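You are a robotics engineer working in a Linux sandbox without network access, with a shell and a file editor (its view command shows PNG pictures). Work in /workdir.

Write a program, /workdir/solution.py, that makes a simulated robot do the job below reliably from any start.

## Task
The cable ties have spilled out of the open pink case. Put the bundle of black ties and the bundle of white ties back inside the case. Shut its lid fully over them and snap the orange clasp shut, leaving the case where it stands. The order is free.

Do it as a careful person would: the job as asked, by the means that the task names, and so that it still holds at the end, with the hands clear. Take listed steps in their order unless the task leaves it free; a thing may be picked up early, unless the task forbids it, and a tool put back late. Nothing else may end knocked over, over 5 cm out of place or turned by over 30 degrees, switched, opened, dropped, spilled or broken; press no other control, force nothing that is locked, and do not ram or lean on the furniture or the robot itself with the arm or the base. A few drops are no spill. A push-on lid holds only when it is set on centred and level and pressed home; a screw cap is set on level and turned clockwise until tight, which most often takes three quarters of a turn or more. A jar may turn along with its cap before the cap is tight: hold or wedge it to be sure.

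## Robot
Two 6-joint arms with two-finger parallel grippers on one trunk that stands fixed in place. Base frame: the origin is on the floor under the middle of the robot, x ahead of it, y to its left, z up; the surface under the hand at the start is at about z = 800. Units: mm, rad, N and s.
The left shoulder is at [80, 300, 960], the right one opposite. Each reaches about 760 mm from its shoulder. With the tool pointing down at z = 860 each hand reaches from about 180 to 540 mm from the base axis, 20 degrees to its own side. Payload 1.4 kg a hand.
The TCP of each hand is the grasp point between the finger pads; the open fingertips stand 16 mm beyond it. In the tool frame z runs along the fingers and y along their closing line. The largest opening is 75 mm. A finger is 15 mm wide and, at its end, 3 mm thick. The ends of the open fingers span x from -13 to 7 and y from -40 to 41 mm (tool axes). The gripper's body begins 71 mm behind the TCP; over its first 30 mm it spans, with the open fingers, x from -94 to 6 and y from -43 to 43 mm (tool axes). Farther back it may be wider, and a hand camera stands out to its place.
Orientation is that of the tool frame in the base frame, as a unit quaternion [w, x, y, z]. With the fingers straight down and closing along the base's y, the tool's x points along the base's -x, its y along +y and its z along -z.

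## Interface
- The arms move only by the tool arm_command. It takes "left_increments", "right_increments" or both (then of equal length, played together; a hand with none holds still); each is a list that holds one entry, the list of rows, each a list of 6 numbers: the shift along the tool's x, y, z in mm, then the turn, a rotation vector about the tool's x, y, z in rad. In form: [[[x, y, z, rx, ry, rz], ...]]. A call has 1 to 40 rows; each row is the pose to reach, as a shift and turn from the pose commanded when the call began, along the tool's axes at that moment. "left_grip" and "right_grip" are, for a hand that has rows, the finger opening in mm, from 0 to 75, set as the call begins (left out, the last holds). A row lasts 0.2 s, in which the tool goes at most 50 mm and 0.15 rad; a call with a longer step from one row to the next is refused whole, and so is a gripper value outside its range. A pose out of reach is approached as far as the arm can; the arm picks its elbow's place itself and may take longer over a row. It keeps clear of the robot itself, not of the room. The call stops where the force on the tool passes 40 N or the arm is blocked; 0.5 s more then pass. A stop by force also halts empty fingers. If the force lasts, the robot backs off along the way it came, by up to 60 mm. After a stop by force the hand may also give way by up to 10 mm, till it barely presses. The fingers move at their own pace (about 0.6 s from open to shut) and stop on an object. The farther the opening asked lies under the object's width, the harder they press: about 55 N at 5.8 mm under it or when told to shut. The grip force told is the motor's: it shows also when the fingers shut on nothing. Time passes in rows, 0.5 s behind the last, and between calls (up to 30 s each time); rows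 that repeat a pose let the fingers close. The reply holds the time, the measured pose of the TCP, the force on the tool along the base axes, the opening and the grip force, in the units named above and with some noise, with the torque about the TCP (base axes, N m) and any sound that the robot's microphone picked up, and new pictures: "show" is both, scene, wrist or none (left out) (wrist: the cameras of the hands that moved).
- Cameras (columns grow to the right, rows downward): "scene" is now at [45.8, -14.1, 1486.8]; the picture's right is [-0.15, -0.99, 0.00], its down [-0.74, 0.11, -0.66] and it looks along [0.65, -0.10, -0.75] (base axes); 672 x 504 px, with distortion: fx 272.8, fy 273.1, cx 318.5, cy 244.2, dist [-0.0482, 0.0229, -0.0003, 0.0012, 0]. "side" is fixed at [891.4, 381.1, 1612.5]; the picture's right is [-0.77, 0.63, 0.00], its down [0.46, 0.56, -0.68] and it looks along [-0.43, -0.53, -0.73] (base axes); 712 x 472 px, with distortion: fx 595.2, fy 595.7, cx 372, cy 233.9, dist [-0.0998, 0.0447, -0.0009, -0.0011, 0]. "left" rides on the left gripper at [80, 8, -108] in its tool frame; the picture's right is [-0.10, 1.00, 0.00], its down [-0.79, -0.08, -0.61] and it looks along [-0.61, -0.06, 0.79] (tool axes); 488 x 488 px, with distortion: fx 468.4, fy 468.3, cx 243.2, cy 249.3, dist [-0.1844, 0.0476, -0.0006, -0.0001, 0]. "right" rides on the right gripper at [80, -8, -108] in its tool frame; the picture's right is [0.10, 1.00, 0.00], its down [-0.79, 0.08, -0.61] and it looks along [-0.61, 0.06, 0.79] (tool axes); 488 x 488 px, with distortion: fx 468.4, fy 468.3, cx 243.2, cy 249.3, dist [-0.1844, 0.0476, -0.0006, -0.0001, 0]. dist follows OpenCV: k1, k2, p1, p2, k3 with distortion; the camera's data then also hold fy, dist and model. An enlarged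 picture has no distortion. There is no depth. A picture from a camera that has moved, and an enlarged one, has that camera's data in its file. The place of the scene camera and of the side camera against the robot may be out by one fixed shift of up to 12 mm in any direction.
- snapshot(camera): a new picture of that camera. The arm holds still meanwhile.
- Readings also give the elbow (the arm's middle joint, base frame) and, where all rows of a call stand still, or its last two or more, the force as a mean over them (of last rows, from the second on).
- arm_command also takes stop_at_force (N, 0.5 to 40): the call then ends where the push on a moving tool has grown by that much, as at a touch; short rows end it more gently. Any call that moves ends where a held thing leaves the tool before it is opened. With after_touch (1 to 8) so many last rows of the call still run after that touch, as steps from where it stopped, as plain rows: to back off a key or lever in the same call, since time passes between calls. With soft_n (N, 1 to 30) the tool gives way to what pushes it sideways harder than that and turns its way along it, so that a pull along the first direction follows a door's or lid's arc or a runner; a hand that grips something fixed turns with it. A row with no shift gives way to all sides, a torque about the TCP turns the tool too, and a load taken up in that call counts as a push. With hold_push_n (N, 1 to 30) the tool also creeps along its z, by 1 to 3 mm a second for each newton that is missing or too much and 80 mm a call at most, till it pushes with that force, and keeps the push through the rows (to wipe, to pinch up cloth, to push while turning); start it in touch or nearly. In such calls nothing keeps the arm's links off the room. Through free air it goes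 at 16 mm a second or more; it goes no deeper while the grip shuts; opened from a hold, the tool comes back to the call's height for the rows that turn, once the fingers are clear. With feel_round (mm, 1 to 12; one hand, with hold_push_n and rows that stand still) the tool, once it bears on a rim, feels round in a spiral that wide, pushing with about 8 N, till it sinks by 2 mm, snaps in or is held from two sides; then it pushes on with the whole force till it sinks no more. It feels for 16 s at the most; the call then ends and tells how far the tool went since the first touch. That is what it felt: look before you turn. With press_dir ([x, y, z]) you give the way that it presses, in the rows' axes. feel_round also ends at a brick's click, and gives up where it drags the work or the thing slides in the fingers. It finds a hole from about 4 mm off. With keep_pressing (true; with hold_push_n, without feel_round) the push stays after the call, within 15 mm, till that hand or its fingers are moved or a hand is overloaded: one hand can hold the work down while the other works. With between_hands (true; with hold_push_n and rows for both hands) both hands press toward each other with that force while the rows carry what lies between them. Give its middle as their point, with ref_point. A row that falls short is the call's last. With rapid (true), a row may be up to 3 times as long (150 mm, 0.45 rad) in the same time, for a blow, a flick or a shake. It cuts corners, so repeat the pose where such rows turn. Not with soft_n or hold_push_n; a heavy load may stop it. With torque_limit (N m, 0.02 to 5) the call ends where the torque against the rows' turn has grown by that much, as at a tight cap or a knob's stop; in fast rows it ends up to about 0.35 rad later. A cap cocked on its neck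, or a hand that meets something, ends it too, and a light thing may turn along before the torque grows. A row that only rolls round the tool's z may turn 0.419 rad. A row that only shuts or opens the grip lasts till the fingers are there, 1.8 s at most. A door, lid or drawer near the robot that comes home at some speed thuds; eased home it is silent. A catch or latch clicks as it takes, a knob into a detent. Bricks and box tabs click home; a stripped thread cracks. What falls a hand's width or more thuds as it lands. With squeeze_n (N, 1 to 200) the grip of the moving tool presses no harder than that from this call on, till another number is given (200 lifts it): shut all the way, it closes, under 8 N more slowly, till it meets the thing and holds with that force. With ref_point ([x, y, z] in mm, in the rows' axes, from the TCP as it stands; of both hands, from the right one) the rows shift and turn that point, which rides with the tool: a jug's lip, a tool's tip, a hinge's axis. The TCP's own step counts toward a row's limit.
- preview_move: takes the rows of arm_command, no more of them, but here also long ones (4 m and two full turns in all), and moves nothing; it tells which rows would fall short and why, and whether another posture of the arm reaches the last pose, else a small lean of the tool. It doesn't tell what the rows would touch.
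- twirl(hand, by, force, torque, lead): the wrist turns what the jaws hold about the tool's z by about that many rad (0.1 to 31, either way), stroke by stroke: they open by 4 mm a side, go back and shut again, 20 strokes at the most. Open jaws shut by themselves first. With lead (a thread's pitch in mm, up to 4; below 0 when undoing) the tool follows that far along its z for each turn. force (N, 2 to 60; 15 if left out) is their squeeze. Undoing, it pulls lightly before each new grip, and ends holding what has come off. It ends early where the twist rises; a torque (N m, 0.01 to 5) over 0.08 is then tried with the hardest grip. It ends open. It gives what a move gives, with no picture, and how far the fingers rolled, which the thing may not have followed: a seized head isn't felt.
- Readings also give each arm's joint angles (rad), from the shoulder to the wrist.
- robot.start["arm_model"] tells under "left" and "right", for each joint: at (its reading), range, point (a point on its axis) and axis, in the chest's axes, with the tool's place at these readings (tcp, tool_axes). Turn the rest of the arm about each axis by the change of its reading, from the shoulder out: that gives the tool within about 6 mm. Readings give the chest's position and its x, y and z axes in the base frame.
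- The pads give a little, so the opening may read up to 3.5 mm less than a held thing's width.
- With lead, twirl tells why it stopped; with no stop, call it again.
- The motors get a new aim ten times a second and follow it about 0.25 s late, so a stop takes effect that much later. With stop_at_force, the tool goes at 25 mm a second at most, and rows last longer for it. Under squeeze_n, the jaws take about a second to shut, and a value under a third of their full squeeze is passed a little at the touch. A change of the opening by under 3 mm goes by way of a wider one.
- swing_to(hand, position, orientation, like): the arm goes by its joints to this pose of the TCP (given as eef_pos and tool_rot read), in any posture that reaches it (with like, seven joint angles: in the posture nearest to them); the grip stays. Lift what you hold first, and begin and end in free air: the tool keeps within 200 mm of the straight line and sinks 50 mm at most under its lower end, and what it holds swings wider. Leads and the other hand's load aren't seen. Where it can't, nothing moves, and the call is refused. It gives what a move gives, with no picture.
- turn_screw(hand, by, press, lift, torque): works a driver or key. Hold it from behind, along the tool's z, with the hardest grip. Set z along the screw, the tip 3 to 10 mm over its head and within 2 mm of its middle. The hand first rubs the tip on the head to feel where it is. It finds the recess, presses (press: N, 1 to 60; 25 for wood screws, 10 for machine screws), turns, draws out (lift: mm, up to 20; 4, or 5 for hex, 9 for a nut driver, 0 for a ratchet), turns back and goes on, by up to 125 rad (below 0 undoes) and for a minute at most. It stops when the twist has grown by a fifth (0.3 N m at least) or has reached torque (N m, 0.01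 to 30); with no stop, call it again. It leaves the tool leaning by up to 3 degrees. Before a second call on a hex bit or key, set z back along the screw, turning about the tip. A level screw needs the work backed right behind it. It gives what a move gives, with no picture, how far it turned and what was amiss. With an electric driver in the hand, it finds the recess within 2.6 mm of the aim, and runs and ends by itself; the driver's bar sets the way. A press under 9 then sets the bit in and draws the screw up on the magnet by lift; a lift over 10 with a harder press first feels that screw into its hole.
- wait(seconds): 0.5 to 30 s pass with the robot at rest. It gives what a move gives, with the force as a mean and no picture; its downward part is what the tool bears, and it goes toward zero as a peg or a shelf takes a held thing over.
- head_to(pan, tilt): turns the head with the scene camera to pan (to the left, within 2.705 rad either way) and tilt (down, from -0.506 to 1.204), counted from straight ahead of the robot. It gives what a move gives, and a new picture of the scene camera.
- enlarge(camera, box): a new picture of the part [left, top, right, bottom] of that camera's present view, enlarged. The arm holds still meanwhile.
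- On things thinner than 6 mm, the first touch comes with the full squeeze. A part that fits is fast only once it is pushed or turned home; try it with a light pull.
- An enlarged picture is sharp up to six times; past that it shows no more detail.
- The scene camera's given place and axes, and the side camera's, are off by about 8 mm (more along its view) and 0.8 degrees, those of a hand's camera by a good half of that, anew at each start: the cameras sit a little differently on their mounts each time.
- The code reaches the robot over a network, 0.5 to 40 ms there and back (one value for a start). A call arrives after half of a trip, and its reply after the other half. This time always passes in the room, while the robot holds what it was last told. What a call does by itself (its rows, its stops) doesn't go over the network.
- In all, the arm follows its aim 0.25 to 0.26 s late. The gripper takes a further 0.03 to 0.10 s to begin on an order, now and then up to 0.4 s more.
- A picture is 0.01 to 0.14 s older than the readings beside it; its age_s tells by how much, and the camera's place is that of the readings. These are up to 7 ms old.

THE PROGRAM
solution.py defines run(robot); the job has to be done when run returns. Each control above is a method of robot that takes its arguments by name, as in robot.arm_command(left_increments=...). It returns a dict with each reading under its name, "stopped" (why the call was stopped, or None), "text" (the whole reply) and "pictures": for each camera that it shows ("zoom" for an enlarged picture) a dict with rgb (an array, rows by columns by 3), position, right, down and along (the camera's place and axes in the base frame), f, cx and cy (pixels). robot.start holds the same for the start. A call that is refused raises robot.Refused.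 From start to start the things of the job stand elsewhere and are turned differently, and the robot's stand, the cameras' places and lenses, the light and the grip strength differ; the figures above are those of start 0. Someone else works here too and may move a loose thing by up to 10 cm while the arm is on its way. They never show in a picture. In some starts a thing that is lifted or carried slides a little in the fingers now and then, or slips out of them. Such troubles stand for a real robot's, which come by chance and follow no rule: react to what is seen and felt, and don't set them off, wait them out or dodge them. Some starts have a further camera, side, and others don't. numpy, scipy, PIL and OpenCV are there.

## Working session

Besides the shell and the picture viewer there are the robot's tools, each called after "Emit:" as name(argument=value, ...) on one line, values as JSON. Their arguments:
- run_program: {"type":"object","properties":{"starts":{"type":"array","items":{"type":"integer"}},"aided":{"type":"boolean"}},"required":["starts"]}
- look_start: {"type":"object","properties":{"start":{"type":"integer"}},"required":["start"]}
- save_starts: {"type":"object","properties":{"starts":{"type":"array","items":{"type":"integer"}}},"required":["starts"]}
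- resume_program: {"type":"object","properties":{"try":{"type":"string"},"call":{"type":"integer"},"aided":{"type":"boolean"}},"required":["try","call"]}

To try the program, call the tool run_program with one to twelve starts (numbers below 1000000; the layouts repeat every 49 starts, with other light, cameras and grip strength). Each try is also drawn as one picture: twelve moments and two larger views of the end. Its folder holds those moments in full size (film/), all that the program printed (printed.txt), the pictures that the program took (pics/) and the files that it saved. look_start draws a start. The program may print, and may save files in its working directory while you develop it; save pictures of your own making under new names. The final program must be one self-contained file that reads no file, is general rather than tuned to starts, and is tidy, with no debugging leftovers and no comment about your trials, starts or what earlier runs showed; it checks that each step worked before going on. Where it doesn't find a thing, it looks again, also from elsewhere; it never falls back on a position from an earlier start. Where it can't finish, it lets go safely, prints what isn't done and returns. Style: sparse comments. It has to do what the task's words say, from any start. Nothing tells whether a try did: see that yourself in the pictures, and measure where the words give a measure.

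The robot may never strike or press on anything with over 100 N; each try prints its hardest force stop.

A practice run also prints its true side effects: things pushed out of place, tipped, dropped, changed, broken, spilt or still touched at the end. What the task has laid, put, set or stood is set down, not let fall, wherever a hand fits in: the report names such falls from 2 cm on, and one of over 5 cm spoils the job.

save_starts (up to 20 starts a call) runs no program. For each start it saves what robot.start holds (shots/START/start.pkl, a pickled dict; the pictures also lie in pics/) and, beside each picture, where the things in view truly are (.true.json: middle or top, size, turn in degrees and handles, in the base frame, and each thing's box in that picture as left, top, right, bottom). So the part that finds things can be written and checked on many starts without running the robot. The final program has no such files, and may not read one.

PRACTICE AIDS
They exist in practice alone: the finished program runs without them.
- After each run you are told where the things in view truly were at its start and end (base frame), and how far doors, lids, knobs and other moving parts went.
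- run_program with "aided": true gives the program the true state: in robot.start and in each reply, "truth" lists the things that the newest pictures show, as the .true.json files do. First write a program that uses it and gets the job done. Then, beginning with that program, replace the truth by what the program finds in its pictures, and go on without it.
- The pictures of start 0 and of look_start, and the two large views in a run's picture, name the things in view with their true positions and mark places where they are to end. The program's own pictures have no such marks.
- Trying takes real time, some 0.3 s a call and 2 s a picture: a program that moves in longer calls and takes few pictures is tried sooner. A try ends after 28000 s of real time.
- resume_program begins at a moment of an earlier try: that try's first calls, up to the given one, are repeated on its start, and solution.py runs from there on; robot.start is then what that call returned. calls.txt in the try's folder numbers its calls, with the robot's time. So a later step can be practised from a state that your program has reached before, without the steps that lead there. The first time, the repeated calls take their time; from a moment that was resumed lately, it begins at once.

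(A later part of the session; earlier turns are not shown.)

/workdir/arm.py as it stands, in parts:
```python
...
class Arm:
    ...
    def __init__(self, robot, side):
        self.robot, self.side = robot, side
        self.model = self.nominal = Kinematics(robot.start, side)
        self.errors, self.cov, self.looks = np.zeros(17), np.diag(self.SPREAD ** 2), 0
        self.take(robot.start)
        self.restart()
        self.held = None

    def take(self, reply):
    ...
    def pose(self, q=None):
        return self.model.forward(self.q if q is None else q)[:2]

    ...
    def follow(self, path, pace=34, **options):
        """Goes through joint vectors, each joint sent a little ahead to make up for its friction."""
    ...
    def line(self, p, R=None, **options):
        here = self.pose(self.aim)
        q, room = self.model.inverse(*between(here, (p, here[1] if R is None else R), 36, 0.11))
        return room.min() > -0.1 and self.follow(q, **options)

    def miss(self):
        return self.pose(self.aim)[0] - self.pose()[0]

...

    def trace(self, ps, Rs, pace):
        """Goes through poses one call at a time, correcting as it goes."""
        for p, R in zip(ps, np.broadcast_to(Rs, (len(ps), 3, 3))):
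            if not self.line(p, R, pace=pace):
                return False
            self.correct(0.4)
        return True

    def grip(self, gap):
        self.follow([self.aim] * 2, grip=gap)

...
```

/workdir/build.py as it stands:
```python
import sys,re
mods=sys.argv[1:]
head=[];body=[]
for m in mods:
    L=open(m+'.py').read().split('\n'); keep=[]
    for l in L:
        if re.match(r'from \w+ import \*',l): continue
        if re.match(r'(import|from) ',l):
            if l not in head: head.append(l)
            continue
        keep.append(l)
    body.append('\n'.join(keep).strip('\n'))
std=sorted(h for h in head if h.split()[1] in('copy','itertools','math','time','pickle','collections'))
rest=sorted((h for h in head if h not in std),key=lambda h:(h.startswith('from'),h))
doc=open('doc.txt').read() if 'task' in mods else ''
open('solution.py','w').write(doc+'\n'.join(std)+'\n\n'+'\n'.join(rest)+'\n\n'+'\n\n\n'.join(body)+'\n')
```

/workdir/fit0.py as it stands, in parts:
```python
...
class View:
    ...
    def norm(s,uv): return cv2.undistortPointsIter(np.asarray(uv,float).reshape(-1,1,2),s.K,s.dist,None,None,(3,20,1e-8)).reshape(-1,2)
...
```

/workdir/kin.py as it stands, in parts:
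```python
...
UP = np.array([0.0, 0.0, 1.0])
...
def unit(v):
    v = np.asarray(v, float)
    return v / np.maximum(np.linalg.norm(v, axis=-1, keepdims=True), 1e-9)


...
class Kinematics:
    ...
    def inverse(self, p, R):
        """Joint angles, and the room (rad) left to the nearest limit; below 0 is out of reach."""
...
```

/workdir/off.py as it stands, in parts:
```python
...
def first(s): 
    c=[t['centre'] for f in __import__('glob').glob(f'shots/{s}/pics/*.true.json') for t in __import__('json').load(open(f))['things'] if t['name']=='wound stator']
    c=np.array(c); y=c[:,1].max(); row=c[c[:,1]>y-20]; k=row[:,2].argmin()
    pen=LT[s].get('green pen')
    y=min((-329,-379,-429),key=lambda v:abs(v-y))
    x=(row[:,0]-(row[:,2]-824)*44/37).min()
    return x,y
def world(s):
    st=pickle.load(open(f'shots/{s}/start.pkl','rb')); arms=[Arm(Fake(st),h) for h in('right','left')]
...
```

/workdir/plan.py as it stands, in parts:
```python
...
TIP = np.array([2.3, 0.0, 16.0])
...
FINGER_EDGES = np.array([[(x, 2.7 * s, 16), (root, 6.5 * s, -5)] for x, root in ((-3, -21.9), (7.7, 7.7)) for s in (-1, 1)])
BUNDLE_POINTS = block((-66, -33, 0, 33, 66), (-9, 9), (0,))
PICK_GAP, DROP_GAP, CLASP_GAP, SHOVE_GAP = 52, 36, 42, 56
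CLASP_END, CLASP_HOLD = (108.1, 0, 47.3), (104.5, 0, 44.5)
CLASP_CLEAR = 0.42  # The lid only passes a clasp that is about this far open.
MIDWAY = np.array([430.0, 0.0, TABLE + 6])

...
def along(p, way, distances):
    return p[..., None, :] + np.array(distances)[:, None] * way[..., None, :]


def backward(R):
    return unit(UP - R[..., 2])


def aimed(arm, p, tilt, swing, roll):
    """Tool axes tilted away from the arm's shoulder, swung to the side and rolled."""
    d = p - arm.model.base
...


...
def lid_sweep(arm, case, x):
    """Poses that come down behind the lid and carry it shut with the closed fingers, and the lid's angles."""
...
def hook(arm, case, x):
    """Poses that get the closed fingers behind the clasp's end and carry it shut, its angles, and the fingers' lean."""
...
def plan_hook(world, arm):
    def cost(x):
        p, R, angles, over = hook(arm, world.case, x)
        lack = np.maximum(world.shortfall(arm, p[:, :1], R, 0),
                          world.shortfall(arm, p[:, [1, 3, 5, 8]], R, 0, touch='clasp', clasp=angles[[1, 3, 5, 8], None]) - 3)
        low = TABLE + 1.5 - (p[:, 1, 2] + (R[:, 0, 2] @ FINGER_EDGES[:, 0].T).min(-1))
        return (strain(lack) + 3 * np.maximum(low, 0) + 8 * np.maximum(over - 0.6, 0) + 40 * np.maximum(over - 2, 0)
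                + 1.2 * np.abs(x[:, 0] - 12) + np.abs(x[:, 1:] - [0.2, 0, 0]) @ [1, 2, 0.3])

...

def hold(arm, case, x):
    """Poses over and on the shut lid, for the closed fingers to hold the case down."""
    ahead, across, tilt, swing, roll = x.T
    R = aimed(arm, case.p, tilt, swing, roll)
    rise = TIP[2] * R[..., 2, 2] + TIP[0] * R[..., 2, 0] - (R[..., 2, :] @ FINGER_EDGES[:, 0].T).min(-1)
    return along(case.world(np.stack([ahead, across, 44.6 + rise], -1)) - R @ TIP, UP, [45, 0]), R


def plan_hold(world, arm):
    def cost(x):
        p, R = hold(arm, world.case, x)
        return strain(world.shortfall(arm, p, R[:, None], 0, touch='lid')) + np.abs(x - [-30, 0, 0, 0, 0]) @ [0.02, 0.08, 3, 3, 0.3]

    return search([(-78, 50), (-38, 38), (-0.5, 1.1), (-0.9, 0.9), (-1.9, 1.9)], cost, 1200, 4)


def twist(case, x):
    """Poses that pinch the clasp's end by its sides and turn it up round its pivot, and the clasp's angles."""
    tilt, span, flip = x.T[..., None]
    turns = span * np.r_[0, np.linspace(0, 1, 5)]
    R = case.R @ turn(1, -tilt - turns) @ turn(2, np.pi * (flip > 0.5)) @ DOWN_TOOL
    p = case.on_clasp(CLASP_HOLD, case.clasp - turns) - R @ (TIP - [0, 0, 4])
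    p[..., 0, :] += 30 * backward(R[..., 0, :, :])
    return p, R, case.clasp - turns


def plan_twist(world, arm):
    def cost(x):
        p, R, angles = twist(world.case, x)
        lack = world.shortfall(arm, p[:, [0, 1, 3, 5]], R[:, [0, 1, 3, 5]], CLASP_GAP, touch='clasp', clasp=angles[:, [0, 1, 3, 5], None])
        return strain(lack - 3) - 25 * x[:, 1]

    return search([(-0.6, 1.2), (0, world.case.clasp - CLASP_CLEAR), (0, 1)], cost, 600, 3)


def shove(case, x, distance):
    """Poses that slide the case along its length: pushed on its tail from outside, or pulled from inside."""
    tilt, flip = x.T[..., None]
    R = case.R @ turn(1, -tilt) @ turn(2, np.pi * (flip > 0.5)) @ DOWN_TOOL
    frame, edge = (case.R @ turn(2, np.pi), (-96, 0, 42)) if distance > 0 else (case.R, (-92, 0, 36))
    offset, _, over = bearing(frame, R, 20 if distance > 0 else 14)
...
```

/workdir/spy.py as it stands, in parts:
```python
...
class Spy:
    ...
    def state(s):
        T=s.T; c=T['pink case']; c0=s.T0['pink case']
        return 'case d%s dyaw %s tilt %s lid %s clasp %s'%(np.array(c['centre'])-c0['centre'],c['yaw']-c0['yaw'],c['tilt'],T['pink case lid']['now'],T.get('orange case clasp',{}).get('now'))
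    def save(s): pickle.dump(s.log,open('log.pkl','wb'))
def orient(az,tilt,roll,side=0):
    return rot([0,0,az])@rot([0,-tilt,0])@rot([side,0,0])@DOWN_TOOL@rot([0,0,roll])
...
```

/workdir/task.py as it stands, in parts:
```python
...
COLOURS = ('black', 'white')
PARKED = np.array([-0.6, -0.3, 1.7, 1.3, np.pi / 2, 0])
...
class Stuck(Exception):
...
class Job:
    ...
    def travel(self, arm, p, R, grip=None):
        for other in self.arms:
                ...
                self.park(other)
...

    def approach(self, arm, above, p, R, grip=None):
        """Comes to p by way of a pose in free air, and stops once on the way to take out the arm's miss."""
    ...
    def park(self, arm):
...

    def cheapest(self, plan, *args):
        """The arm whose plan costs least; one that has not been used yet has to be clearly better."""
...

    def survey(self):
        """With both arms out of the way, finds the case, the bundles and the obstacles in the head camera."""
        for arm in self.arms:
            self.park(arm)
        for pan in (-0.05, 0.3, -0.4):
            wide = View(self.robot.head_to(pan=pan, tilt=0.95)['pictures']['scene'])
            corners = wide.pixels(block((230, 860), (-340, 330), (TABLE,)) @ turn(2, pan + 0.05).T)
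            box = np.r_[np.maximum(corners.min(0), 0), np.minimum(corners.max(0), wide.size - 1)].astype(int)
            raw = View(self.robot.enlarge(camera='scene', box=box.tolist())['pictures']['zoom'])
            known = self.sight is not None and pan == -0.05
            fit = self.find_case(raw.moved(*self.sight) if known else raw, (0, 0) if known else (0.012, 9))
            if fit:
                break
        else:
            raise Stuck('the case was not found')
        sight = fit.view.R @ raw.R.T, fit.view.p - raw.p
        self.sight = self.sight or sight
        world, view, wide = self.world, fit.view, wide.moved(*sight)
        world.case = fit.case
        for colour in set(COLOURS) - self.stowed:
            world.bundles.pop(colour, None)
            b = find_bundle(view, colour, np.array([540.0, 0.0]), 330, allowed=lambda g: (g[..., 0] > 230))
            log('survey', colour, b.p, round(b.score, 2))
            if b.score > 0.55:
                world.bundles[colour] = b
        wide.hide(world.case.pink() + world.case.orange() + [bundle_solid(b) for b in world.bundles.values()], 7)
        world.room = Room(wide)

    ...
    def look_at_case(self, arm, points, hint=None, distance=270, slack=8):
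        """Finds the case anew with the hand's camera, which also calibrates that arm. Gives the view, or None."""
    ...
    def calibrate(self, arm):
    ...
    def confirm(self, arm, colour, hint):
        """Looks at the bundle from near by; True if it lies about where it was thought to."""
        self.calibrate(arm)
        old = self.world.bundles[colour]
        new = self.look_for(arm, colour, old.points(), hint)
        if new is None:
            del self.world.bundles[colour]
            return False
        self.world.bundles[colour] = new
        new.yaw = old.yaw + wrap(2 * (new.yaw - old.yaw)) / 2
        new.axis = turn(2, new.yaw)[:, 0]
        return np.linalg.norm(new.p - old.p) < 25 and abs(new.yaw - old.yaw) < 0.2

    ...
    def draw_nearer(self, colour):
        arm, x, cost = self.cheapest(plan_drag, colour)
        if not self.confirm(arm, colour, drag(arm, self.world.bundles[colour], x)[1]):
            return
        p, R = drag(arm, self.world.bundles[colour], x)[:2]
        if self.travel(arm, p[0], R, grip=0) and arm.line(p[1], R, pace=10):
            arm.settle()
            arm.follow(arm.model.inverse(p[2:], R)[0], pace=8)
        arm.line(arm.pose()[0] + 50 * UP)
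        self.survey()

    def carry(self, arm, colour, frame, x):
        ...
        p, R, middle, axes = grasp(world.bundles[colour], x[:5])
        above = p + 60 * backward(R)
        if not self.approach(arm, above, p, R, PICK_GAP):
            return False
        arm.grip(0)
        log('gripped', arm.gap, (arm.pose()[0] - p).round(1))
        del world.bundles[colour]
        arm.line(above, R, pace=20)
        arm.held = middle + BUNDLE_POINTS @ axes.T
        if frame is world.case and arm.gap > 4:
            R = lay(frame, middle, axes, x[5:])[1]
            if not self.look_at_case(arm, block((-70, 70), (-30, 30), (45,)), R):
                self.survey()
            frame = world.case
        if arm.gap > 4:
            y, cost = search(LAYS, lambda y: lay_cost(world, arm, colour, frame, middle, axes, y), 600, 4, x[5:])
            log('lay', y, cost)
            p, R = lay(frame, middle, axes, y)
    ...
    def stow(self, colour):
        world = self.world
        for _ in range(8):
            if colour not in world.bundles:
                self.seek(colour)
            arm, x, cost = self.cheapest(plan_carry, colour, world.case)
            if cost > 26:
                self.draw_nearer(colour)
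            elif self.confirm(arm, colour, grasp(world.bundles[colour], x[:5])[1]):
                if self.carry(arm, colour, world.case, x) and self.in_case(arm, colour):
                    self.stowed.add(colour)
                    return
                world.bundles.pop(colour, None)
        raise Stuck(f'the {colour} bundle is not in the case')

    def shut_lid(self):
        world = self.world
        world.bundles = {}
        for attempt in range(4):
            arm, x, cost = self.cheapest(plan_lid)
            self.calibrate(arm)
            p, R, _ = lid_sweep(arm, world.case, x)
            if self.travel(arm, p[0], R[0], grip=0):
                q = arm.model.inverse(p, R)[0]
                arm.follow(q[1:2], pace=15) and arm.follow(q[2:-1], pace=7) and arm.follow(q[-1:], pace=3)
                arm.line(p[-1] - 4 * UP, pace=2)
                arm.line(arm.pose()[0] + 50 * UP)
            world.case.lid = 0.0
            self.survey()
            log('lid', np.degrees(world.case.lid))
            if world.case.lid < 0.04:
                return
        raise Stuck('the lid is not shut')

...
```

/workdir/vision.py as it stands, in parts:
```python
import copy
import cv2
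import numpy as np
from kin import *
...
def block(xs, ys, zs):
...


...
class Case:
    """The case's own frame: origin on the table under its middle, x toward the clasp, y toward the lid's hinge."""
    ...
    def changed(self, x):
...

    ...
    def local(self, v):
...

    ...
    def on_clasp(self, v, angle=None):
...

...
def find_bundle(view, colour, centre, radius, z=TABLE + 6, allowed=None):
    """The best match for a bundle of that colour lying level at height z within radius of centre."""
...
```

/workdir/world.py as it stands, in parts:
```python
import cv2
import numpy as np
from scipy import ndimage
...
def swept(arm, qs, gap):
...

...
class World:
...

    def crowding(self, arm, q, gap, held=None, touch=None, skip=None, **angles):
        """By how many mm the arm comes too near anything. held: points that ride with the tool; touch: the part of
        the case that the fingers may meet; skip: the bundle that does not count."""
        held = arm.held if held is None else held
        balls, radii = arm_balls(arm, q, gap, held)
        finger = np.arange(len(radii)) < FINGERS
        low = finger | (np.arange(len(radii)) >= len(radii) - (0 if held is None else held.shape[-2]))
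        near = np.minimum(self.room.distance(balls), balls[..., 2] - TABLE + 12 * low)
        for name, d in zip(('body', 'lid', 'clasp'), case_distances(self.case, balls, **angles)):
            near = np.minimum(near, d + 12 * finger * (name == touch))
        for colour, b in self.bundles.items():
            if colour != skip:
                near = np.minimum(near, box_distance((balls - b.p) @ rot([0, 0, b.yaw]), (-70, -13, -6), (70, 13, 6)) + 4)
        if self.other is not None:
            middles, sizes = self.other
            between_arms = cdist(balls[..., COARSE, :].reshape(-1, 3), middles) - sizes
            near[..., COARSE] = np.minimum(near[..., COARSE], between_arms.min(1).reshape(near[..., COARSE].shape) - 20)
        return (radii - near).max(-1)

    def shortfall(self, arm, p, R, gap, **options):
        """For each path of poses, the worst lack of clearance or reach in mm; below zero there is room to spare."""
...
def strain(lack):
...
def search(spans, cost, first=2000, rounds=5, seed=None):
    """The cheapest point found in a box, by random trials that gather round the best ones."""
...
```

View /workdir/v/a.png

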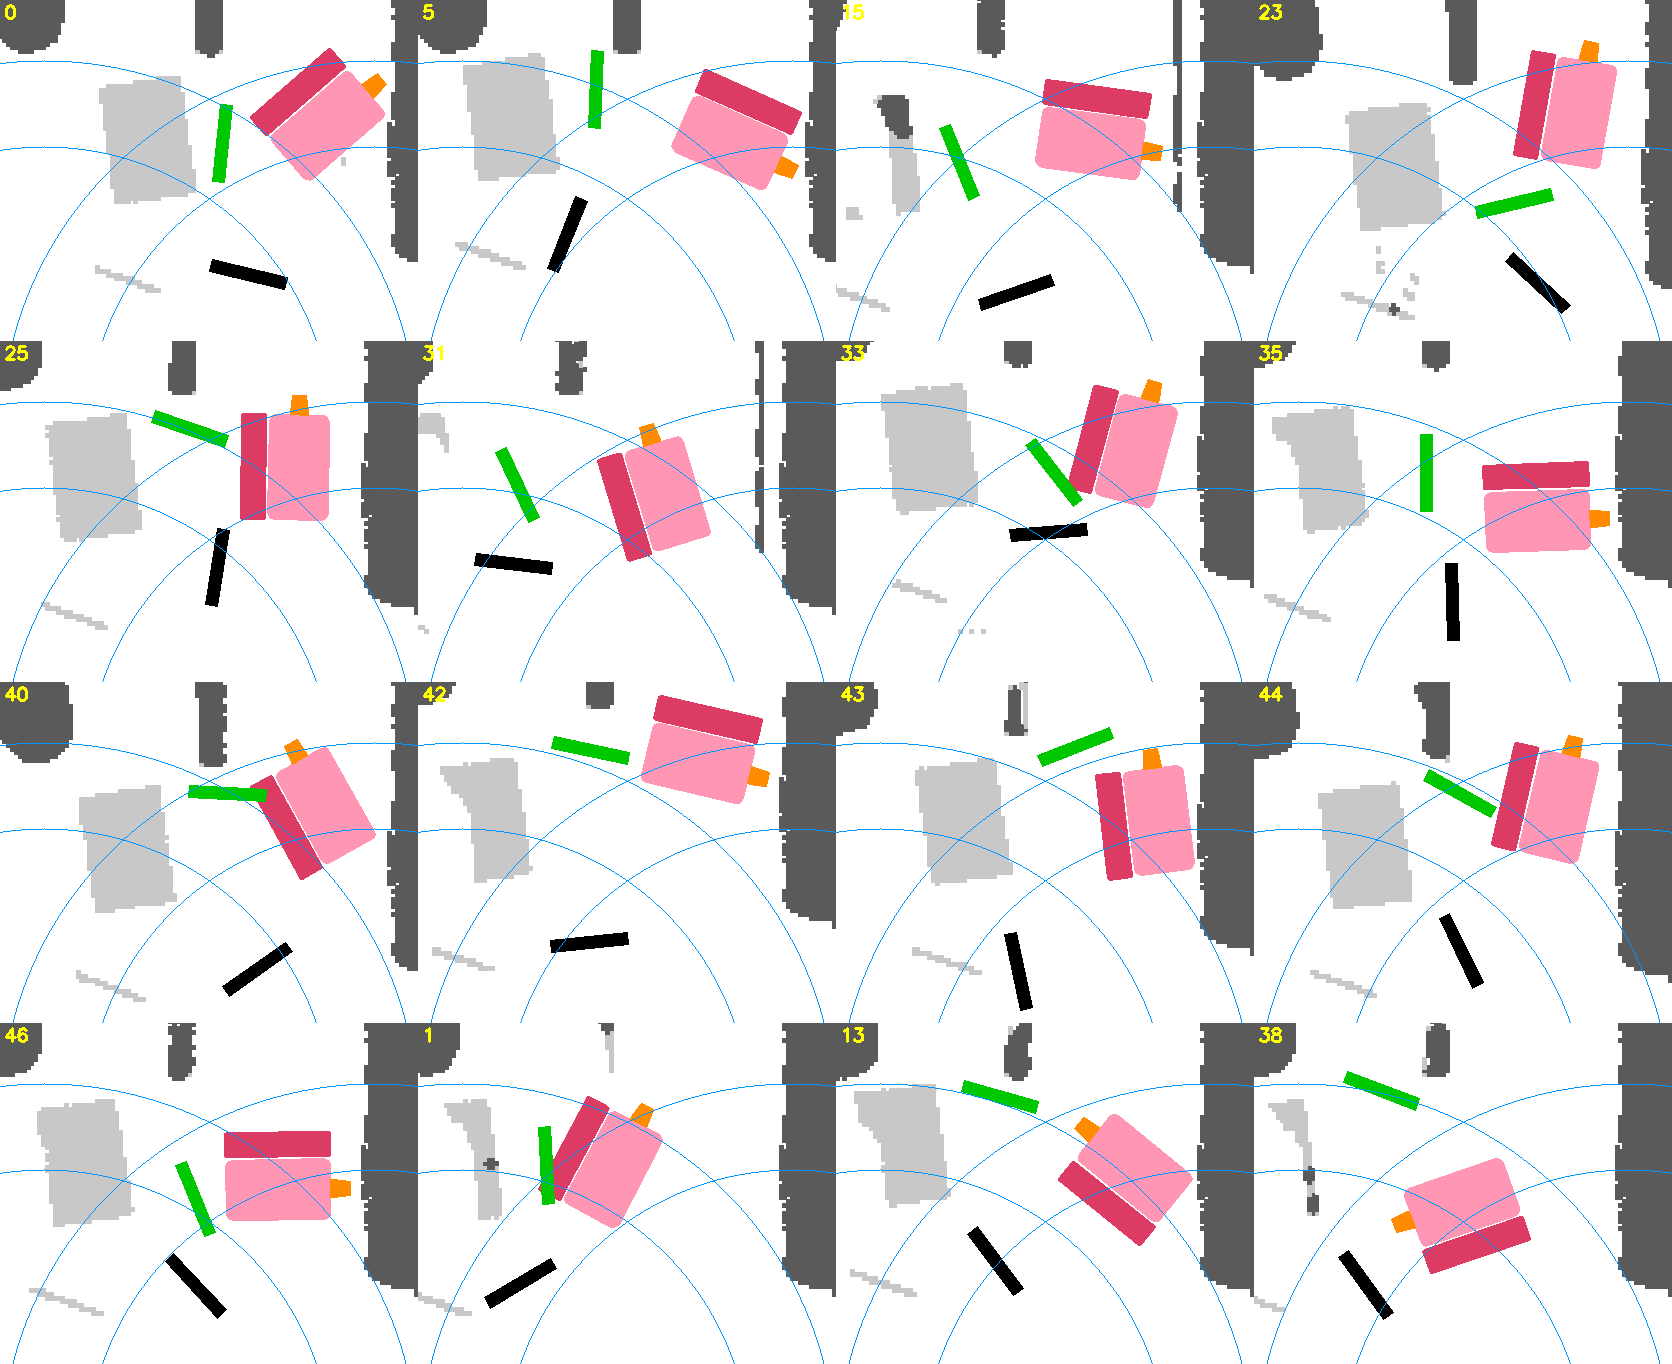

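```bash
cd /workdir; python3 - <<'EOF'
s=open('off.py').read()
s=s.replace("    return x,y\n","    return x,(-329 if s in(15,31) else y)\n")
open('off.py','w').write(s)

s=open('plan.py').read()
s=s[:s.index("def twist(")].rstrip()+"\n"
s=s.replace("PICK_GAP, DROP_GAP, CLASP_GAP, SHOVE_GAP = 52, 36, 42, 56\n","PICK_GAP, DROP_GAP = 52, 36\n")
s=s.replace("CLASP_END, CLASP_HOLD = (108.1, 0, 47.3), (104.5, 0, 44.5)\nCLASP_CLEAR = 0.42  # The lid only passes a clasp that is about this far open.\n","CLASP_END = (108.1, 0, 47.3)\n")
s=s.replace("40 * np.maximum(over - 2, 0)","160 * np.maximum(over - 1.97, 0)")
a=s.index("def hold(")
s=s[:a]+'''def hold(arm, case, x):
    """Poses over and on the shut lid, for the closed fingers to hold the case down."""
    ahead, across, tilt, swing, roll = x.T
    R = aimed(arm, case.p, tilt, swing, roll)
    rise = TIP[2] * R[..., 2, 2] + TIP[0] * R[..., 2, 0] - (R[..., 2, :] @ FINGER_EDGES[:, 0].T).min(-1)
    return along(case.world(np.stack([ahead, across, 44.6 + rise], -1)) - R @ TIP, UP, [45, 0]), R


def plan_hold(world, arm, shift=None):
    """With a shift, the fingers are to slide the case that far, which they do best from its middle."""
    ideal, weights = ([-30, 0], [0.02, 0.08]) if shift is None else ([0, 0], [0.15, 0.15])

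    def cost(x):
        p, R = hold(arm, world.case, x)
        p = p if shift is None else np.concatenate([p, p + shift], 1)
        return strain(world.shortfall(arm, p, R[:, None], 0, touch='lid')) + np.abs(x - [*ideal, 0, 0, 0]) @ [*weights, 3, 3, 0.3]

    return search([(-78, 50), (-38, 38), (-0.5, 1.1), (-0.9, 0.9), (-1.9, 1.9)], cost, 1200, 4)


def plan_clasp(world, arms):
    """The cost of shutting the clasp, the arm that hooks it, and the one that holds the case down, if any."""
    options = []
    for worker, holder in (arms, arms[::-1]):
        x, cost = plan_hook(world, worker)
        p, R, _, over = hook(worker, world.case, x)
        options.append((cost + 25 + 60 * max(over - 0.8, 0), worker, None))
        if cost < min(o[0] for o in options):
            world.other = swept(worker, worker.model.inverse(p[[0, 1, -2]], R)[0], 0)
            options.append((cost + plan_hold(world, holder)[1], worker, holder))
            world.other = None
    return min(options, key=lambda o: o[0])


def plan_shift(world, arms, distances):
    """The least shift of the case that brings its clasp well within reach."""
    home, best = world.case, (np.inf, np.zeros(3))
    ways = [unit((arm.model.base - home.p) * [1, 1, 0]) for arm in arms]
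    for distance in distances:
        toll = 0.3 * distance + 10 * (distance > 0)
        for way in [*ways, unit(sum(ways))][:3 if distance else 1]:
            world.case = home.changed([*distance * way[:2], 0, 0, 0])
            rim = [world.room.distance(c.world(block((-95, 0, 95), (-55, 55), (8,)))).min() for c in (world.case, home)]
            if toll + 18 < best[0] and rim[0] > min(rim[1], 12) - 1:
                best = min(best, (toll + plan_clasp(world, arms)[0], distance * way), key=lambda o: o[0])
    world.case = home
    return best[1]
'''
open('plan.py','w').write(s)
EOF
rm v/room15.pkl v/room31.pkl
cat > t29.py <<'EOF'
from off import *
for s in eval(sys.argv[1]):
    w,arms=world(s); w.bundles={}; c0=w.case; t=time.time()
    w.case=home=Case(c0.p,c0.yaw,0.)
    c,a,b=plan_clasp(w,arms); x,ch=plan_hook(w,a); out='%2d none: c%4.0f (hook %3.0f) %s %s over %.2f'%(s,c,ch,a.side[0],b is not None,hook(a,w.case,x)[3])
    t=time.time(); d=plan_shift(w,arms,(0,25,45,65)); t=time.time()-t
    if d.any():
        w.case=home.changed([*d[:2],0,0,0]); c,a,b=plan_clasp(w,arms); x,ch=plan_hook(w,a); out+=' | shift %s c%4.0f (hook %3.0f) %s %s over %.2f'%(d[:2].round(),c,ch,a.side[0],b is not None,hook(a,w.case,x)[3])
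        w.case=home; out+=' slide %s'%[round(plan_hold(w,a,d)[1]) for a in arms]
    print(out,'%.0fs'%t,flush=True)
EOF
export OMP_NUM_THREADS=1; python3 t29.py "ALL[::2]" > v/o1.txt & python3 t29.py "ALL[1::2]" > v/o2.txt; wait; sort -n v/o1.txt v/o2.txt
```

```text
 0 none: c  58 (hook  55) r True over 2.15 | shift [-33.  30.] c  15 (hook  12) r True over 1.90 slide [2, 5] 4s
 1 none: c  14 (hook  13) r True over 1.79 3s
 2 none: c   5 (hook   3) l True over 0.60 5s
 3 none: c   8 (hook   7) r True over 0.96 4s
 4 none: c   5 (hook   3) l True over 0.60 5s
 5 none: c  15 (hook  12) r True over 1.61 3s
 6 none: c   4 (hook   3) l True over 0.60 5s
 7 none: c   4 (hook   3) l True over 0.60 5s
 8 none: c   4 (hook   3) r True over 0.59 5s
 9 none: c  11 (hook   9) r True over 1.39 5s
10 none: c   6 (hook   3) l True over 0.59 4s
11 none: c   4 (hook   3) r True over 0.59 5s
12 none: c   4 (hook   3) l True over 0.60 4s
13 none: c   9 (hook   8) l True over 0.89 3s
14 none: c   4 (hook   3) l True over 0.60 5s
15 none: c  15 (hook  12) r True over 1.79 3s
16 none: c   6 (hook   3) r True over 0.59 4s
17 none: c   6 (hook   4) l True over 0.60 3s
19 none: c   7 (hook   5) l True over 0.75 3s
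20 none: c   6 (hook   3) l True over 0.60 3s
21 none: c   4 (hook   3) l True over 0.59 5s
22 none: c   5 (hook   4) l True over 0.60 5s
23 none: c  79 (hook  75) r True over 2.28 | shift [-62.  18.] c  17 (hook  14) r True over 1.98 slide [2, 7] 17s
24 none: c  10 (hook   9) r True over 1.10 3s
25 none: c  65 (hook  62) r True over 2.22 | shift [-63. -15.] c  16 (hook  13) r True over 1.96 slide [2, 4] 15s
26 none: c  13 (hook  11) r True over 1.76 3s
27 none: c   9 (hook   7) r True over 1.01 4s
28 none: c   9 (hook   8) r True over 1.16 4s
29 none: c   7 (hook   6) r True over 0.97 3s
30 none: c   5 (hook   4) l True over 0.60 5s
31 none: c  26 (hook  25) l True over 1.97 3s
32 none: c  13 (hook  10) r True over 1.66 3s
33 none: c  94 (hook  90) r True over 2.31 | shift [-63.  14.] c  27 (hook  24) r True over 2.02 slide [2, 4] 18s
34 none: c   4 (hook   3) l True over 0.60 5s
35 none: c  15 (hook  13) r True over 1.82 3s
36 none: c   6 (hook   3) l True over 0.60 3s
37 none: c   5 (hook   3) l True over 0.60 3s
38 none: c   4 (hook   3) l True over 0.60 4s
39 none: c   6 (hook   3) l True over 0.60 3s
40 none: c 131 (hook  48) r True over 2.14 | shift [-43.  13.] c  31 (hook  14) r True over 1.97 slide [2, 4] 18s
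41 none: c   4 (hook   4) l True over 0.60 3s
42 none: c  18 (hook  13) r True over 1.80 2s
43 none: c  45 (hook  41) r True over 2.09 | shift [-24.   7.] c  24 (hook  20) r True over 2.00 slide [1, 4] 4s
44 none: c  66 (hook  62) r True over 2.21 | shift [-44.  11.] c  19 (hook  17) r True over 1.98 slide [2, 4] 13s
45 none: c   5 (hook   3) l True over 0.60 3s
46 none: c  15 (hook  13) r True over 1.81 3s
47 none: c  11 (hook  11) l True over 1.33 3s
48 none: c   4 (hook   3) l True over 0.60 4s
67 none: c   5 (hook   4) l True over 0.60 3s
```

```bash
cd /workdir; python3 - <<'EOF'
s=open('task.py').read()
a=s.index("    def shut_lid(self):")
s=s[:a]+'''    def stow_all(self):
        for _ in range(3):
            for colour in COLOURS:
                if colour not in self.stowed:
                    self.stow(colour)
            self.survey()
            if len(self.stowed) == len(COLOURS):
                return
        raise Stuck('the bundles do not stay in the case')

    def shut_lid(self):
        world = self.world
        for _ in range(4):
            world.bundles = {c: b for c, b in world.bundles.items() if c not in self.stowed}
            arm, x, _ = self.choose(plan_lid)
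            p, R, _ = lid_sweep(arm, world.case, x)
            if self.travel(arm, p[0], R[0], grip=0):
                q = arm.model.inverse(p, R)[0]
                if arm.follow(q[1:2], pace=15) and arm.follow(q[2:-1], pace=7) and arm.follow(q[-1:], pace=3):
                    arm.line(p[-1] - 4 * UP, pace=2)
                    world.case.lid = 0.0
                arm.lift()
            self.survey()
            log('lid', np.degrees(world.case.lid), SPY[0].state())
            if world.case.lid < 0.04:
                return
        raise Stuck('the lid is not shut')

    def press_on_lid(self, arm, y):
        p, R = hold(arm, self.world.case, y)
        if self.approach(arm, p[0], p[1] + 3 * UP, R, 0):
            for depth in (16, 22):
                if arm.line(p[1] - depth * UP, R, pace=3) and arm.miss()[2] < -13:
                    return True
        return False

    def slide(self, goal, tolerance):
        """Slides the shut case to goal with the fingertips on its lid."""
        for _ in range(3):
            shift = goal - self.world.case.p
            log('slide', shift.round(1), SPY[0].state())
            if np.linalg.norm(shift) < tolerance:
                break
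            arm, y, _ = self.choose(plan_hold, shift)
            if self.press_on_lid(arm, y) and arm.line(arm.pose(arm.aim)[0] + shift, pace=4):
                self.world.case = self.world.case.changed([*shift[:2], 0, 0, 0])
            arm.lift()
            self.survey()

    def clasp_shut(self, arm, hint):
        case = self.world.case
        points = np.r_[block((40,), (-35, 35), (50,)), case.local(case.on_clasp(CLASP_END, [0, 0.6]))]
        seen = any(self.look_at_case(arm, points, hint, distance) for distance in (220, 300))
        log('clasp', seen, np.degrees(self.world.case.clasp), SPY[0].state())
        return seen and self.world.case.clasp < 0.06

    def work_clasp(self):
        """One hand holds the case down while the other draws the clasp up. True if it is then seen shut."""
        world = self.world
        cost, worker, holder = plan_clasp(world, self.arms)
        log('share', round(cost), worker.side, holder is not None)
        self.calibrate(worker)
        if holder:
            self.calibrate(holder)
        p, R = hook(worker, world.case, plan_hook(world, worker)[0])[:2]
        if holder:
            y, _ = plan_hold(world.beside(worker, worker.model.inverse(p[[0, 1, -2]], R)[0]), holder)
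            if not self.press_on_lid(holder, y):
                holder.lift()
                return False
            world.other = swept(holder, holder.q, 0)
        before = []
        while not (shut := self.clasp_shut(worker, R[0])):
            before.append(world.case.clasp)
            if len(before) > 4 or len(before) > 2 and before[-3] - before[-1] < 0.1:
                break
            x, cost = plan_hook(world, worker)
            p, R, _, over = hook(worker, world.case, x)
            log('hook', x, round(cost), over)
            if self.approach(worker, p[0], p[1], R[0], 0):
                worker.follow(worker.model.inverse(p[2:], R)[0], pace=3)
            worker.line(worker.pose()[0] + 40 * backward(R[0]))
        self.park(worker)
        world.other = None
        if holder:
            holder.lift()
        return shut

    def shut_clasp(self):
        """Where no arm reaches round the clasp, the case is drawn nearer for it and put back afterwards."""
        world, moved = self.world, False
        home = world.case.p
        for distances in ((0, 25, 45), (0, 45, 65), (45, 65)):
            shift = plan_shift(world, self.arms, distances)
            if shift.any():
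                moved = True
                self.slide(world.case.p + shift, 12)
            shut = self.work_clasp()
            self.survey()
            if shut:
                break
        if moved or np.linalg.norm(world.case.p - home) < 35:
            self.slide(home, 8 if moved else 14)
        if not shut:
            raise Stuck('the clasp is not shut')

    def begin(self):
        for arm in self.arms:
            arm.lift(170)
            arm.follow([PARKED])
        self.survey()

    def let_go(self):
        for arm in self.arms:
            if arm.held is not None:
                self.approach(arm, *arm.source)
                arm.held = None
                arm.grip(PICK_GAP)
            if np.abs(arm.aim - PARKED).max() > 0.01:
                arm.lift()


def main(robot):
    job = Job(robot)
    steps = {'finding the things': job.begin, 'putting the bundles in': job.stow_all,
             'shutting the lid': job.shut_lid, 'shutting the clasp': job.shut_clasp}
    try:
        for name in list(steps):
            steps[name]()
            del steps[name]
    except (Stuck, robot.Refused) as reason:
        print(f'Stopped: {reason}. Not done: {", ".join(steps)}.')
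        job.let_go()
'''
s=s.replace('''    def survey(self):''','''    def choose(self, plan, *args):
        """Like cheapest, but planned with an arm that has been calibrated."""
        while (best := self.cheapest(plan, *args))[0].looks < 2:
            self.calibrate(best[0])
        return best

    def survey(self):''')
s=s.replace('''        for colour in set(COLOURS) - self.stowed:
            world.bundles.pop(colour, None)
            b = find_bundle(view, colour, np.array([540.0, 0.0]), 330, allowed=lambda g: (g[..., 0] > 230))
            log('survey', colour, b.p, round(b.score, 2))
            if b.score > 0.55:
                world.bundles[colour] = b
''','''        for colour in COLOURS:
            b = find_bundle(view, colour, np.array([540.0, 0.0]), 330, allowed=lambda g: (g[..., 0] > 230) & (
                (np.abs(fit.case.local(g)[..., :2]) > [95, 55]).any(-1) | (colour not in self.stowed)))
            log('survey', colour, b.p, round(b.score, 2))
            if b.score > 0.55:
                world.bundles[colour] = b
                self.stowed.discard(colour)
            elif colour not in self.stowed:
                world.bundles.pop(colour, None)
''')
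s=s.replace("arm, x, cost = self.cheapest(plan_drag, colour)","arm, x, cost = self.choose(plan_drag, colour)")
s=s.replace("arm, x, cost = self.cheapest(plan_carry, colour, world.case)","arm, x, cost = self.choose(plan_carry, colour, world.case)")
s=s.replace("        self.calibrate(arm)\n        old = self.world.bundles[colour]","        old = self.world.bundles[colour]")
s=s.replace("        arm.line(arm.pose()[0] + 50 * UP)\n        self.survey()","        arm.lift()\n        self.survey()")
s=s.replace("        arm.held = middle + BUNDLE_POINTS @ axes.T\n","        arm.held, arm.source = middle + BUNDLE_POINTS @ axes.T, (above, p, R)\n")
open('task.py','w').write(s)

s=open('arm.py').read()
a=s.index("    def trace("); b=s.index("    def grip(")
s=s[:a]+'''    def lift(self, height=50):
        """Raises the hand; at the edge of its reach it also draws it in."""
        p, R = self.pose()
        inward = unit((self.model.base - p) * [1, 1, 0])
        for draw in (0, 0.2, 0.5, 1):
            goal = p + height * (UP + draw * inward)
            if self.model.inverse(goal, R)[1] > -0.1:
                return self.line(goal, R, pace=25)
        return False

'''+s[b:]
s=s.replace("        self.held = None\n","        self.held = self.source = None\n")
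open('arm.py','w').write(s)

s=open('world.py').read()
s=s.replace('''    def crowding(''','''    def beside(self, arm, qs):
        """This world with that arm standing in it at all those postures."""
        world = copy.copy(self)
        world.other = swept(arm, qs, 0)
        return world

    def crowding(''').replace("import cv2\n","import copy\nimport cv2\n",1)
open('world.py','w').write(s)
s=open('plan.py').read()
s=s.replace('''            world.other = swept(worker, worker.model.inverse(p[[0, 1, -2]], R)[0], 0)
            options.append((cost + plan_hold(world, holder)[1], worker, holder))
            world.other = None
''','''            shared = world.beside(worker, worker.model.inverse(p[[0, 1, -2]], R)[0])
            options.append((cost + plan_hold(shared, holder)[1], worker, holder))
''')
open('plan.py','w').write(s)
EOF
cat > exp10.py <<'EOF'
SPY=[]
def log(*a): print('#%d'%SPY[0].n,*a)
def run(robot):
    S=Spy(robot); SPY.append(S)
    try: main(S)
    finally: S.save()
EOF
cat > exp9.py <<'EOF'
SPY=[]
def log(*a): print('#%d'%SPY[0].n,*a)
def run(robot):
    S=Spy(robot); SPY.append(S); job=Job(S)
    try:
        job.begin()
        job.shut_lid()
        job.shut_clasp(); log(S.state())
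    finally: S.save()
EOF
python3 - <<'EOF'
s=open('/workdir/spy.py').read()
s=s[:s.index("def orient(")]
s=s.replace("""        T=s.T; c=T['pink case']""","""        if 'pink case' not in s.T0: return ''
        T=s.T; c=T['pink case']""")
open('/workdir/spy2.py','w').write(s)
EOF
python3 build.py kin vision arm world plan task spy2 exp9; python3 -c "import solution"; python3 --version
```

```text
Python 3.13.15
```

Emit:
run_program(starts=[44,33], aided=true)

```text
start 44: the program crashed; ended at 541 s after 230 calls; force stops 0; side effects: none; picture: runs/022_start44/film.png
truly, at the start (base frame, mm): black cable tie bundle middle [361.0, 3.0, 806.0], turned 26.0 degrees; pink case middle [623.0, -175.0, 818.0], turned -13.0 degrees; white cable tie bundle middle [647.0, 5.0, 806.0], turned -119.0 degrees; pink case lid middle [642.0, -95.0, 889.0], turned to 110.0 degrees (shut 0.0, open 110.0); orange case clasp middle [733.0, -200.0, 815.0], turned to 70.0 degrees (shut 0.0, open 70.0); wound stator middle [370.0, -329.0, 824.0], turned 178.0 degrees; wound stator middle [414.0, -330.0, 861.0], turned -92.0 degrees; wound stator middle [325.0, -422.0, 824.0], turned 179.0 degrees; wound stator middle [369.0, -421.0, 861.0], turned -88.0 degrees; wound stator middle [458.0, -329.0, 898.0], turned 179.0 degrees; green pen middle [292.0, 208.0, 804.0], turned -110.0 degrees; wound stator middle [413.0, -422.0, 898.0], turned -180.0 degrees; wound stator middle [458.0, -330.0, 824.0], turned -89.0 degrees; wound stator middle [413.0, -422.0, 824.0], turned 179.0 degrees; wound stator middle [457.0, -423.0, 861.0], turned 178.0 degrees; wound stator middle [502.0, -329.0, 861.0], turned 179.0 degrees
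truly, at the end (base frame, mm): black cable tie bundle middle [361.0, 3.0, 806.0], turned 26.0 degrees; pink case middle [622.0, -170.0, 818.0], turned -15.0 degrees; white cable tie bundle middle [647.0, 5.0, 806.0], turned -119.0 degrees; pink case lid middle [622.0, -171.0, 841.0], turned to -0.0 degrees (shut 0.0, open 110.0); orange case clasp middle [722.0, -197.0, 829.0], turned to 0.0 degrees (shut 0.0, open 70.0); wound stator middle [372.0, -513.0, 898.0], turned 179.0 degrees; wound stator middle [416.0, -515.0, 935.0], turned 178.0 degrees; wound stator middle [413.0, -422.0, 898.0], turned -180.0 degrees; wound stator middle [329.0, -514.0, 861.0], turned 179.0 degrees; wound stator middle [369.0, -421.0, 861.0], turned -88.0 degrees; wound stator middle [459.0, -514.0, 972.0], turned 180.0 degrees; wound stator middle [457.0, -421.0, 935.0], turned 179.0 degrees; wound stator middle [325.0, -422.0, 824.0], turned 179.0 degrees; wound stator middle [285.0, -514.0, 824.0], turned -88.0 degrees; wound stator middle [501.0, -421.0, 972.0], turned 179.0 degrees; wound stator middle [402.0, -606.0, 935.0], turned -90.0 degrees
truly, parts that move: pink case lid turns from 0 (shut) to 110 (open) degrees: 110 at the start, -0 to 110 on the way, -0 at the end; orange case clasp turns from 0 (shut) to 70 (open) degrees: 70 at the start, 0 to 70 on the way, 0 at the end; black-grip vice lever turns from 0 (shut) to 100 (open) degrees: 0 at the start, 0 to 0 on the way, 0 at the end; black-grip vice jaw slides from -14 (shut) to 2 (open) mm: -0 at the start, -0 to -0 on the way, -0 at the end
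] [0.5 6. ]
#128 clasp True 5.97653485423265 case d[-39.  -4.   0.] dyaw -1.0 tilt 0 lid -0.0 clasp 0.0
#128 hook [12.    0.73  0.05  0.21] 4 0.7848093877814413
#139 look case 356 1.0 [-0.8  1.5  0. ] [0.3 6. ]
#139 clasp True 5.97653485423265 case d[-40.  -5.   0.] dyaw -1.0 tilt 0 lid -0.0 clasp 0.0
#144 survey black [352.  17. 806.] 0.88
#144 survey white [638.  17. 806.] 0.88
#144 slide [-32.8  30.8   0. ] case d[-40.  -5.   0.] dyaw -1.0 tilt 0 lid -0.0 clasp 0.0
#144 plan_hold right [-0.32 -0.11  0.35  0.    0.11] 1.1
#157 survey black [352.  17. 806.] 0.88
#157 survey white [638.  17. 806.] 0.88
#157 slide [-19.    6.9   0. ] case d[-55.  19.   0.] dyaw 0.0 tilt 0 lid -0.0 clasp 0.0
#157 plan_hold right [-1.15  0.    0.35  0.    0.02] 1.2
#170 survey black [352.  17. 806.] 0.89
#170 survey white [638.  17. 806.] 0.88
#170 slide [-17.6   6.8   0. ] case d[-56.  19.   0.] dyaw 0.0 tilt 0 lid -0.0 clasp 0.0
#170 plan_hold right [ 0.04  0.17  0.13 -0.   -1.74] 0.9
#182 survey black [352.  17. 806.] 0.89
#182 survey white [638.  17. 806.] 0.88
#182 share 6 right True
#190 look case 304 1.0 [ 8.2 -7.6  0. ] [0.7 9.4]
#190 clasp True 9.43765731751768 case d[-48.  11.   0.] dyaw 0.0 tilt 0 lid -0.0 clasp 0.1
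#190 hook [12.    0.71 -0.    0.19] 4 0.8437725561515791
#201 look case 260 1.0 [-1.3 -3.4  0. ] [-0.4  3.9]
#201 clasp True 3.9403595855854707 case d[-51.   9.   0.] dyaw -1.0 tilt 0 lid -0.0 clasp 0.0
#201 hook [12.    0.69  0.03  0.17] 3 0.7243884449568759
#212 look case 348 0.99 [-3.7  1.8  0. ] [1.1 4. ]
#212 clasp True 3.977731432797265 case d[-53.   9.   0.] dyaw -2.0 tilt 0 lid -0.0 clasp 0.0
#217 survey black [352.  17. 806.] 0.89
#217 survey white [638.  17. 806.] 0.88
#217 slide [ 52.5 -10.7   0. ] case d[-53.   9.   0.] dyaw -2.0 tilt 0 lid -0.0 clasp 0.0
#217 plan_hold right [ 0.01  0.5   0.5  -0.03 -0.22] 1.7
#230 survey black [352.  17. 806.] 0.88
#230 survey white [638.  17. 806.] 0.88
#230 slide [ 1.2 -6.7  0. ] case d[-1.  5.  0.] dyaw -2.0 tilt 0 lid -0.0 clasp 0.0
Traceback (most recent call last):
  File "solution.py", line 1395, in run
    job.shut_clasp(); log(S.state())
    ~~~~~~~~~~~~~~^^
  File "solution.py", line 1337, in shut_clasp
    raise Stuck('the clasp is not shut')
<run_path>.Stuck: the clasp is not shut

start 33: the program ran to its end; ended at 489 s after 191 calls; force stops 0; side effects: none; picture: runs/022_start33/film.png
truly, at the start (base frame, mm): black cable tie bundle middle [502.0, -7.0, 806.0], turned -85.0 degrees; pink case middle [650.0, -166.0, 818.0], turned -15.0 degrees; white cable tie bundle middle [611.0, -17.0, 806.0], turned 38.0 degrees; pink case lid middle [672.0, -86.0, 889.0], turned to 110.0 degrees (shut 0.0, open 110.0); orange case clasp middle [759.0, -194.0, 815.0], turned to 70.0 degrees (shut 0.0, open 70.0); wound stator middle [470.0, -329.0, 824.0], turned 178.0 degrees; green pen middle [392.0, 238.0, 804.0], turned -110.0 degrees; wound stator middle [514.0, -330.0, 861.0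], turned -92.0 degrees; wound stator middle [425.0, -422.0, 824.0], turned 179.0 degrees; wound stator middle [469.0, -421.0, 861.0], turned -88.0 degrees; wound stator middle [558.0, -329.0, 898.0], turned 179.0 degrees; wound stator middle [513.0, -422.0, 898.0], turned -180.0 degrees; wound stator middle [558.0, -330.0, 824.0], turned -89.0 degrees; wound stator middle [557.0, -423.0, 861.0], turned 178.0 degrees; wound stator middle [557.0, -421.0, 935.0], turned 179.0 degrees; wound stator middle [602.0, -329.0, 861.0], turned 179.0 degrees
truly, at the end (base frame, mm): black cable tie bundle middle [498.0, -7.0, 806.0], turned -89.0 degrees; pink case middle [657.0, -154.0, 818.0], turned -14.0 degrees; white cable tie bundle middle [611.0, -17.0, 806.0], turned 38.0 degrees; pink case lid middle [658.0, -155.0, 841.0], turned to -0.0 degrees (shut 0.0, open 110.0); orange case clasp middle [758.0, -178.0, 829.0], turned to 0.0 degrees (shut 0.0, open 70.0); wound stator middle [429.0, -514.0, 861.0], turned 179.0 degrees; wound stator middle [472.0, -513.0, 898.0], turned 179.0 degrees; wound stator middle [385.0, -514.0, 824.0], turned -88.0 degrees; wound stator middle [469.0, -421.0, 861.0], turned -88.0 degrees; wound stator middle [425.0, -422.0, 824.0], turned 179.0 degrees; wound stator middle [516.0, -515.0, 935.0], turned 178.0 degrees; wound stator middle [513.0, -422.0, 898.0], turned -180.0 degrees; wound stator middle [414.0, -605.0, 861.0], turned -179.0 degrees; wound stator middle [458.0, -606.0, 898.0], turned 180.0 degrees; wound stator middle [370.0, -607.0, 824.0], turned 179.0 degrees; wound stator middle [559.0, -514.0, 972.0], turned 180.0 degrees
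truly, parts that move: pink case lid turns from 0 (shut) to 110 (open) degrees: 110 at the start, -0 to 110 on the way, -0 at the end; orange case clasp turns from 0 (shut) to 70 (open) degrees: 70 at the start, 0 to 70 on the way, 0 at the end; black-grip vice lever turns from 0 (shut) to 100 (open) degrees: 0 at the start, 0 to 0 on the way, 0 at the end
397389206
#76 look case 340 1.0 [-6.2  0.9  0. ] [-0.5 71.5]
#76 clasp True 71.52242488427892 case d[-32.   5.   0.] dyaw 2.0 tilt 0 lid -0.0 clasp 70.0
#76 hook [11.69  0.74 -0.27  1.84] 53 2.1925489124104725
#86 look case 328 1.0 [-4.9  2.1  0. ] [-0.3 70.8]
#86 clasp True 70.75158330564975 case d[-36.   7.   0.] dyaw 1.0 tilt 0 lid -0.0 clasp 69.4
#91 survey black [492.  -7. 806.] 0.8
#91 survey white [605. -16. 806.] 0.89
#91 slide [-34.3  29.1   0. ] case d[-36.   7.   0.] dyaw 1.0 tilt 0 lid -0.0 clasp 69.4
#91 plan_hold right [-0.07 -0.03  0.29 -0.01 -1.7 ] 1.4
#102 survey black [493. -10. 806.] 0.81
#102 survey white [605. -15. 806.] 0.88
#102 slide [-23.3  15.2   0. ] case d[-47.  21.   0.] dyaw 1.0 tilt 0 lid -0.0 clasp 69.4
#102 plan_hold right [ 0.28 -0.33  0.24 -0.01  1.73] 1.4
#114 survey black [491.  -8. 806.] 0.79
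#114 survey white [605. -15. 806.] 0.87
#114 slide [-20.2   8.    0. ] case d[-50.  28.   0.] dyaw 1.0 tilt 0 lid -0.0 clasp 69.4
#114 plan_hold right [-0.34  0.14  0.24 -0.01 -1.79] 1.3
#125 survey black [489.  -8. 806.] 0.78
#125 survey white [605. -15. 806.] 0.87
#125 share 27 right True
#132 look case 292 1.0 [ 6.6 -5.   0. ] [-0.7 70.2]
#132 clasp True 70.19984727700069 case d[-49.  26.   0.] dyaw 2.0 tilt 0 lid -0.0 clasp 69.5
#132 hook [ 9.42  0.66 -0.15  1.85] 32 2.0614125026449033
#143 look case 416 0.99 [-0.6 -0.6  0. ] [-3.  46.3]
#143 clasp True 46.34875900610419 case d[-49.  26.   0.] dyaw 2.0 tilt 0 lid -0.0 clasp 26.8
#143 hook [12.    0.92  0.17 -0.12] 10 1.7016491005731775
#150 look case 356 1.0 [ 1.3 -1.1  0. ] [-1.3  2.6]
#150 clasp True 2.585905490030135 case d[-48.  25.   0.] dyaw 1.0 tilt 0 lid -0.0 clasp 0.0
#155 survey black [489.  -8. 806.] 0.78
#155 survey white [605. -15. 806.] 0.87
#155 slide [ 48.8 -29.    0. ] case d[-49.  26.   0.] dyaw 1.0 tilt 0 lid -0.0 clasp 0.0
#155 plan_hold right [ 0.7   0.28  0.63  0.01 -0.02] 2.1
#168 survey black [488.  -6. 806.] 0.77
#168 survey white [605. -15. 806.] 0.89
#168 slide [ 13.9 -21.6   0. ] case d[-14.  18.   0.] dyaw 1.0 tilt 0 lid -0.0 clasp 0.0
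#168 plan_hold right [-0.35 -0.7   0.61  0.05 -0.01] 2.2
#179 survey black [488.  -6. 806.] 0.77
#179 survey white [605. -15. 806.] 0.89
#179 slide [  5.  -18.7   0. ] case d[-5. 15.  0.] dyaw 1.0 tilt 0 lid -0.0 clasp 0.0
#179 plan_hold right [ 0.01  0.28  0.63 -0.01 -0.25] 2.0
#191 survey black [488.  -6. 806.] 0.77
#191 survey white [605. -15. 806.] 0.89
#191 case d[ 7. 12.  0.] dyaw 1.0 tilt 0 lid -0.0 clasp 0.0
```

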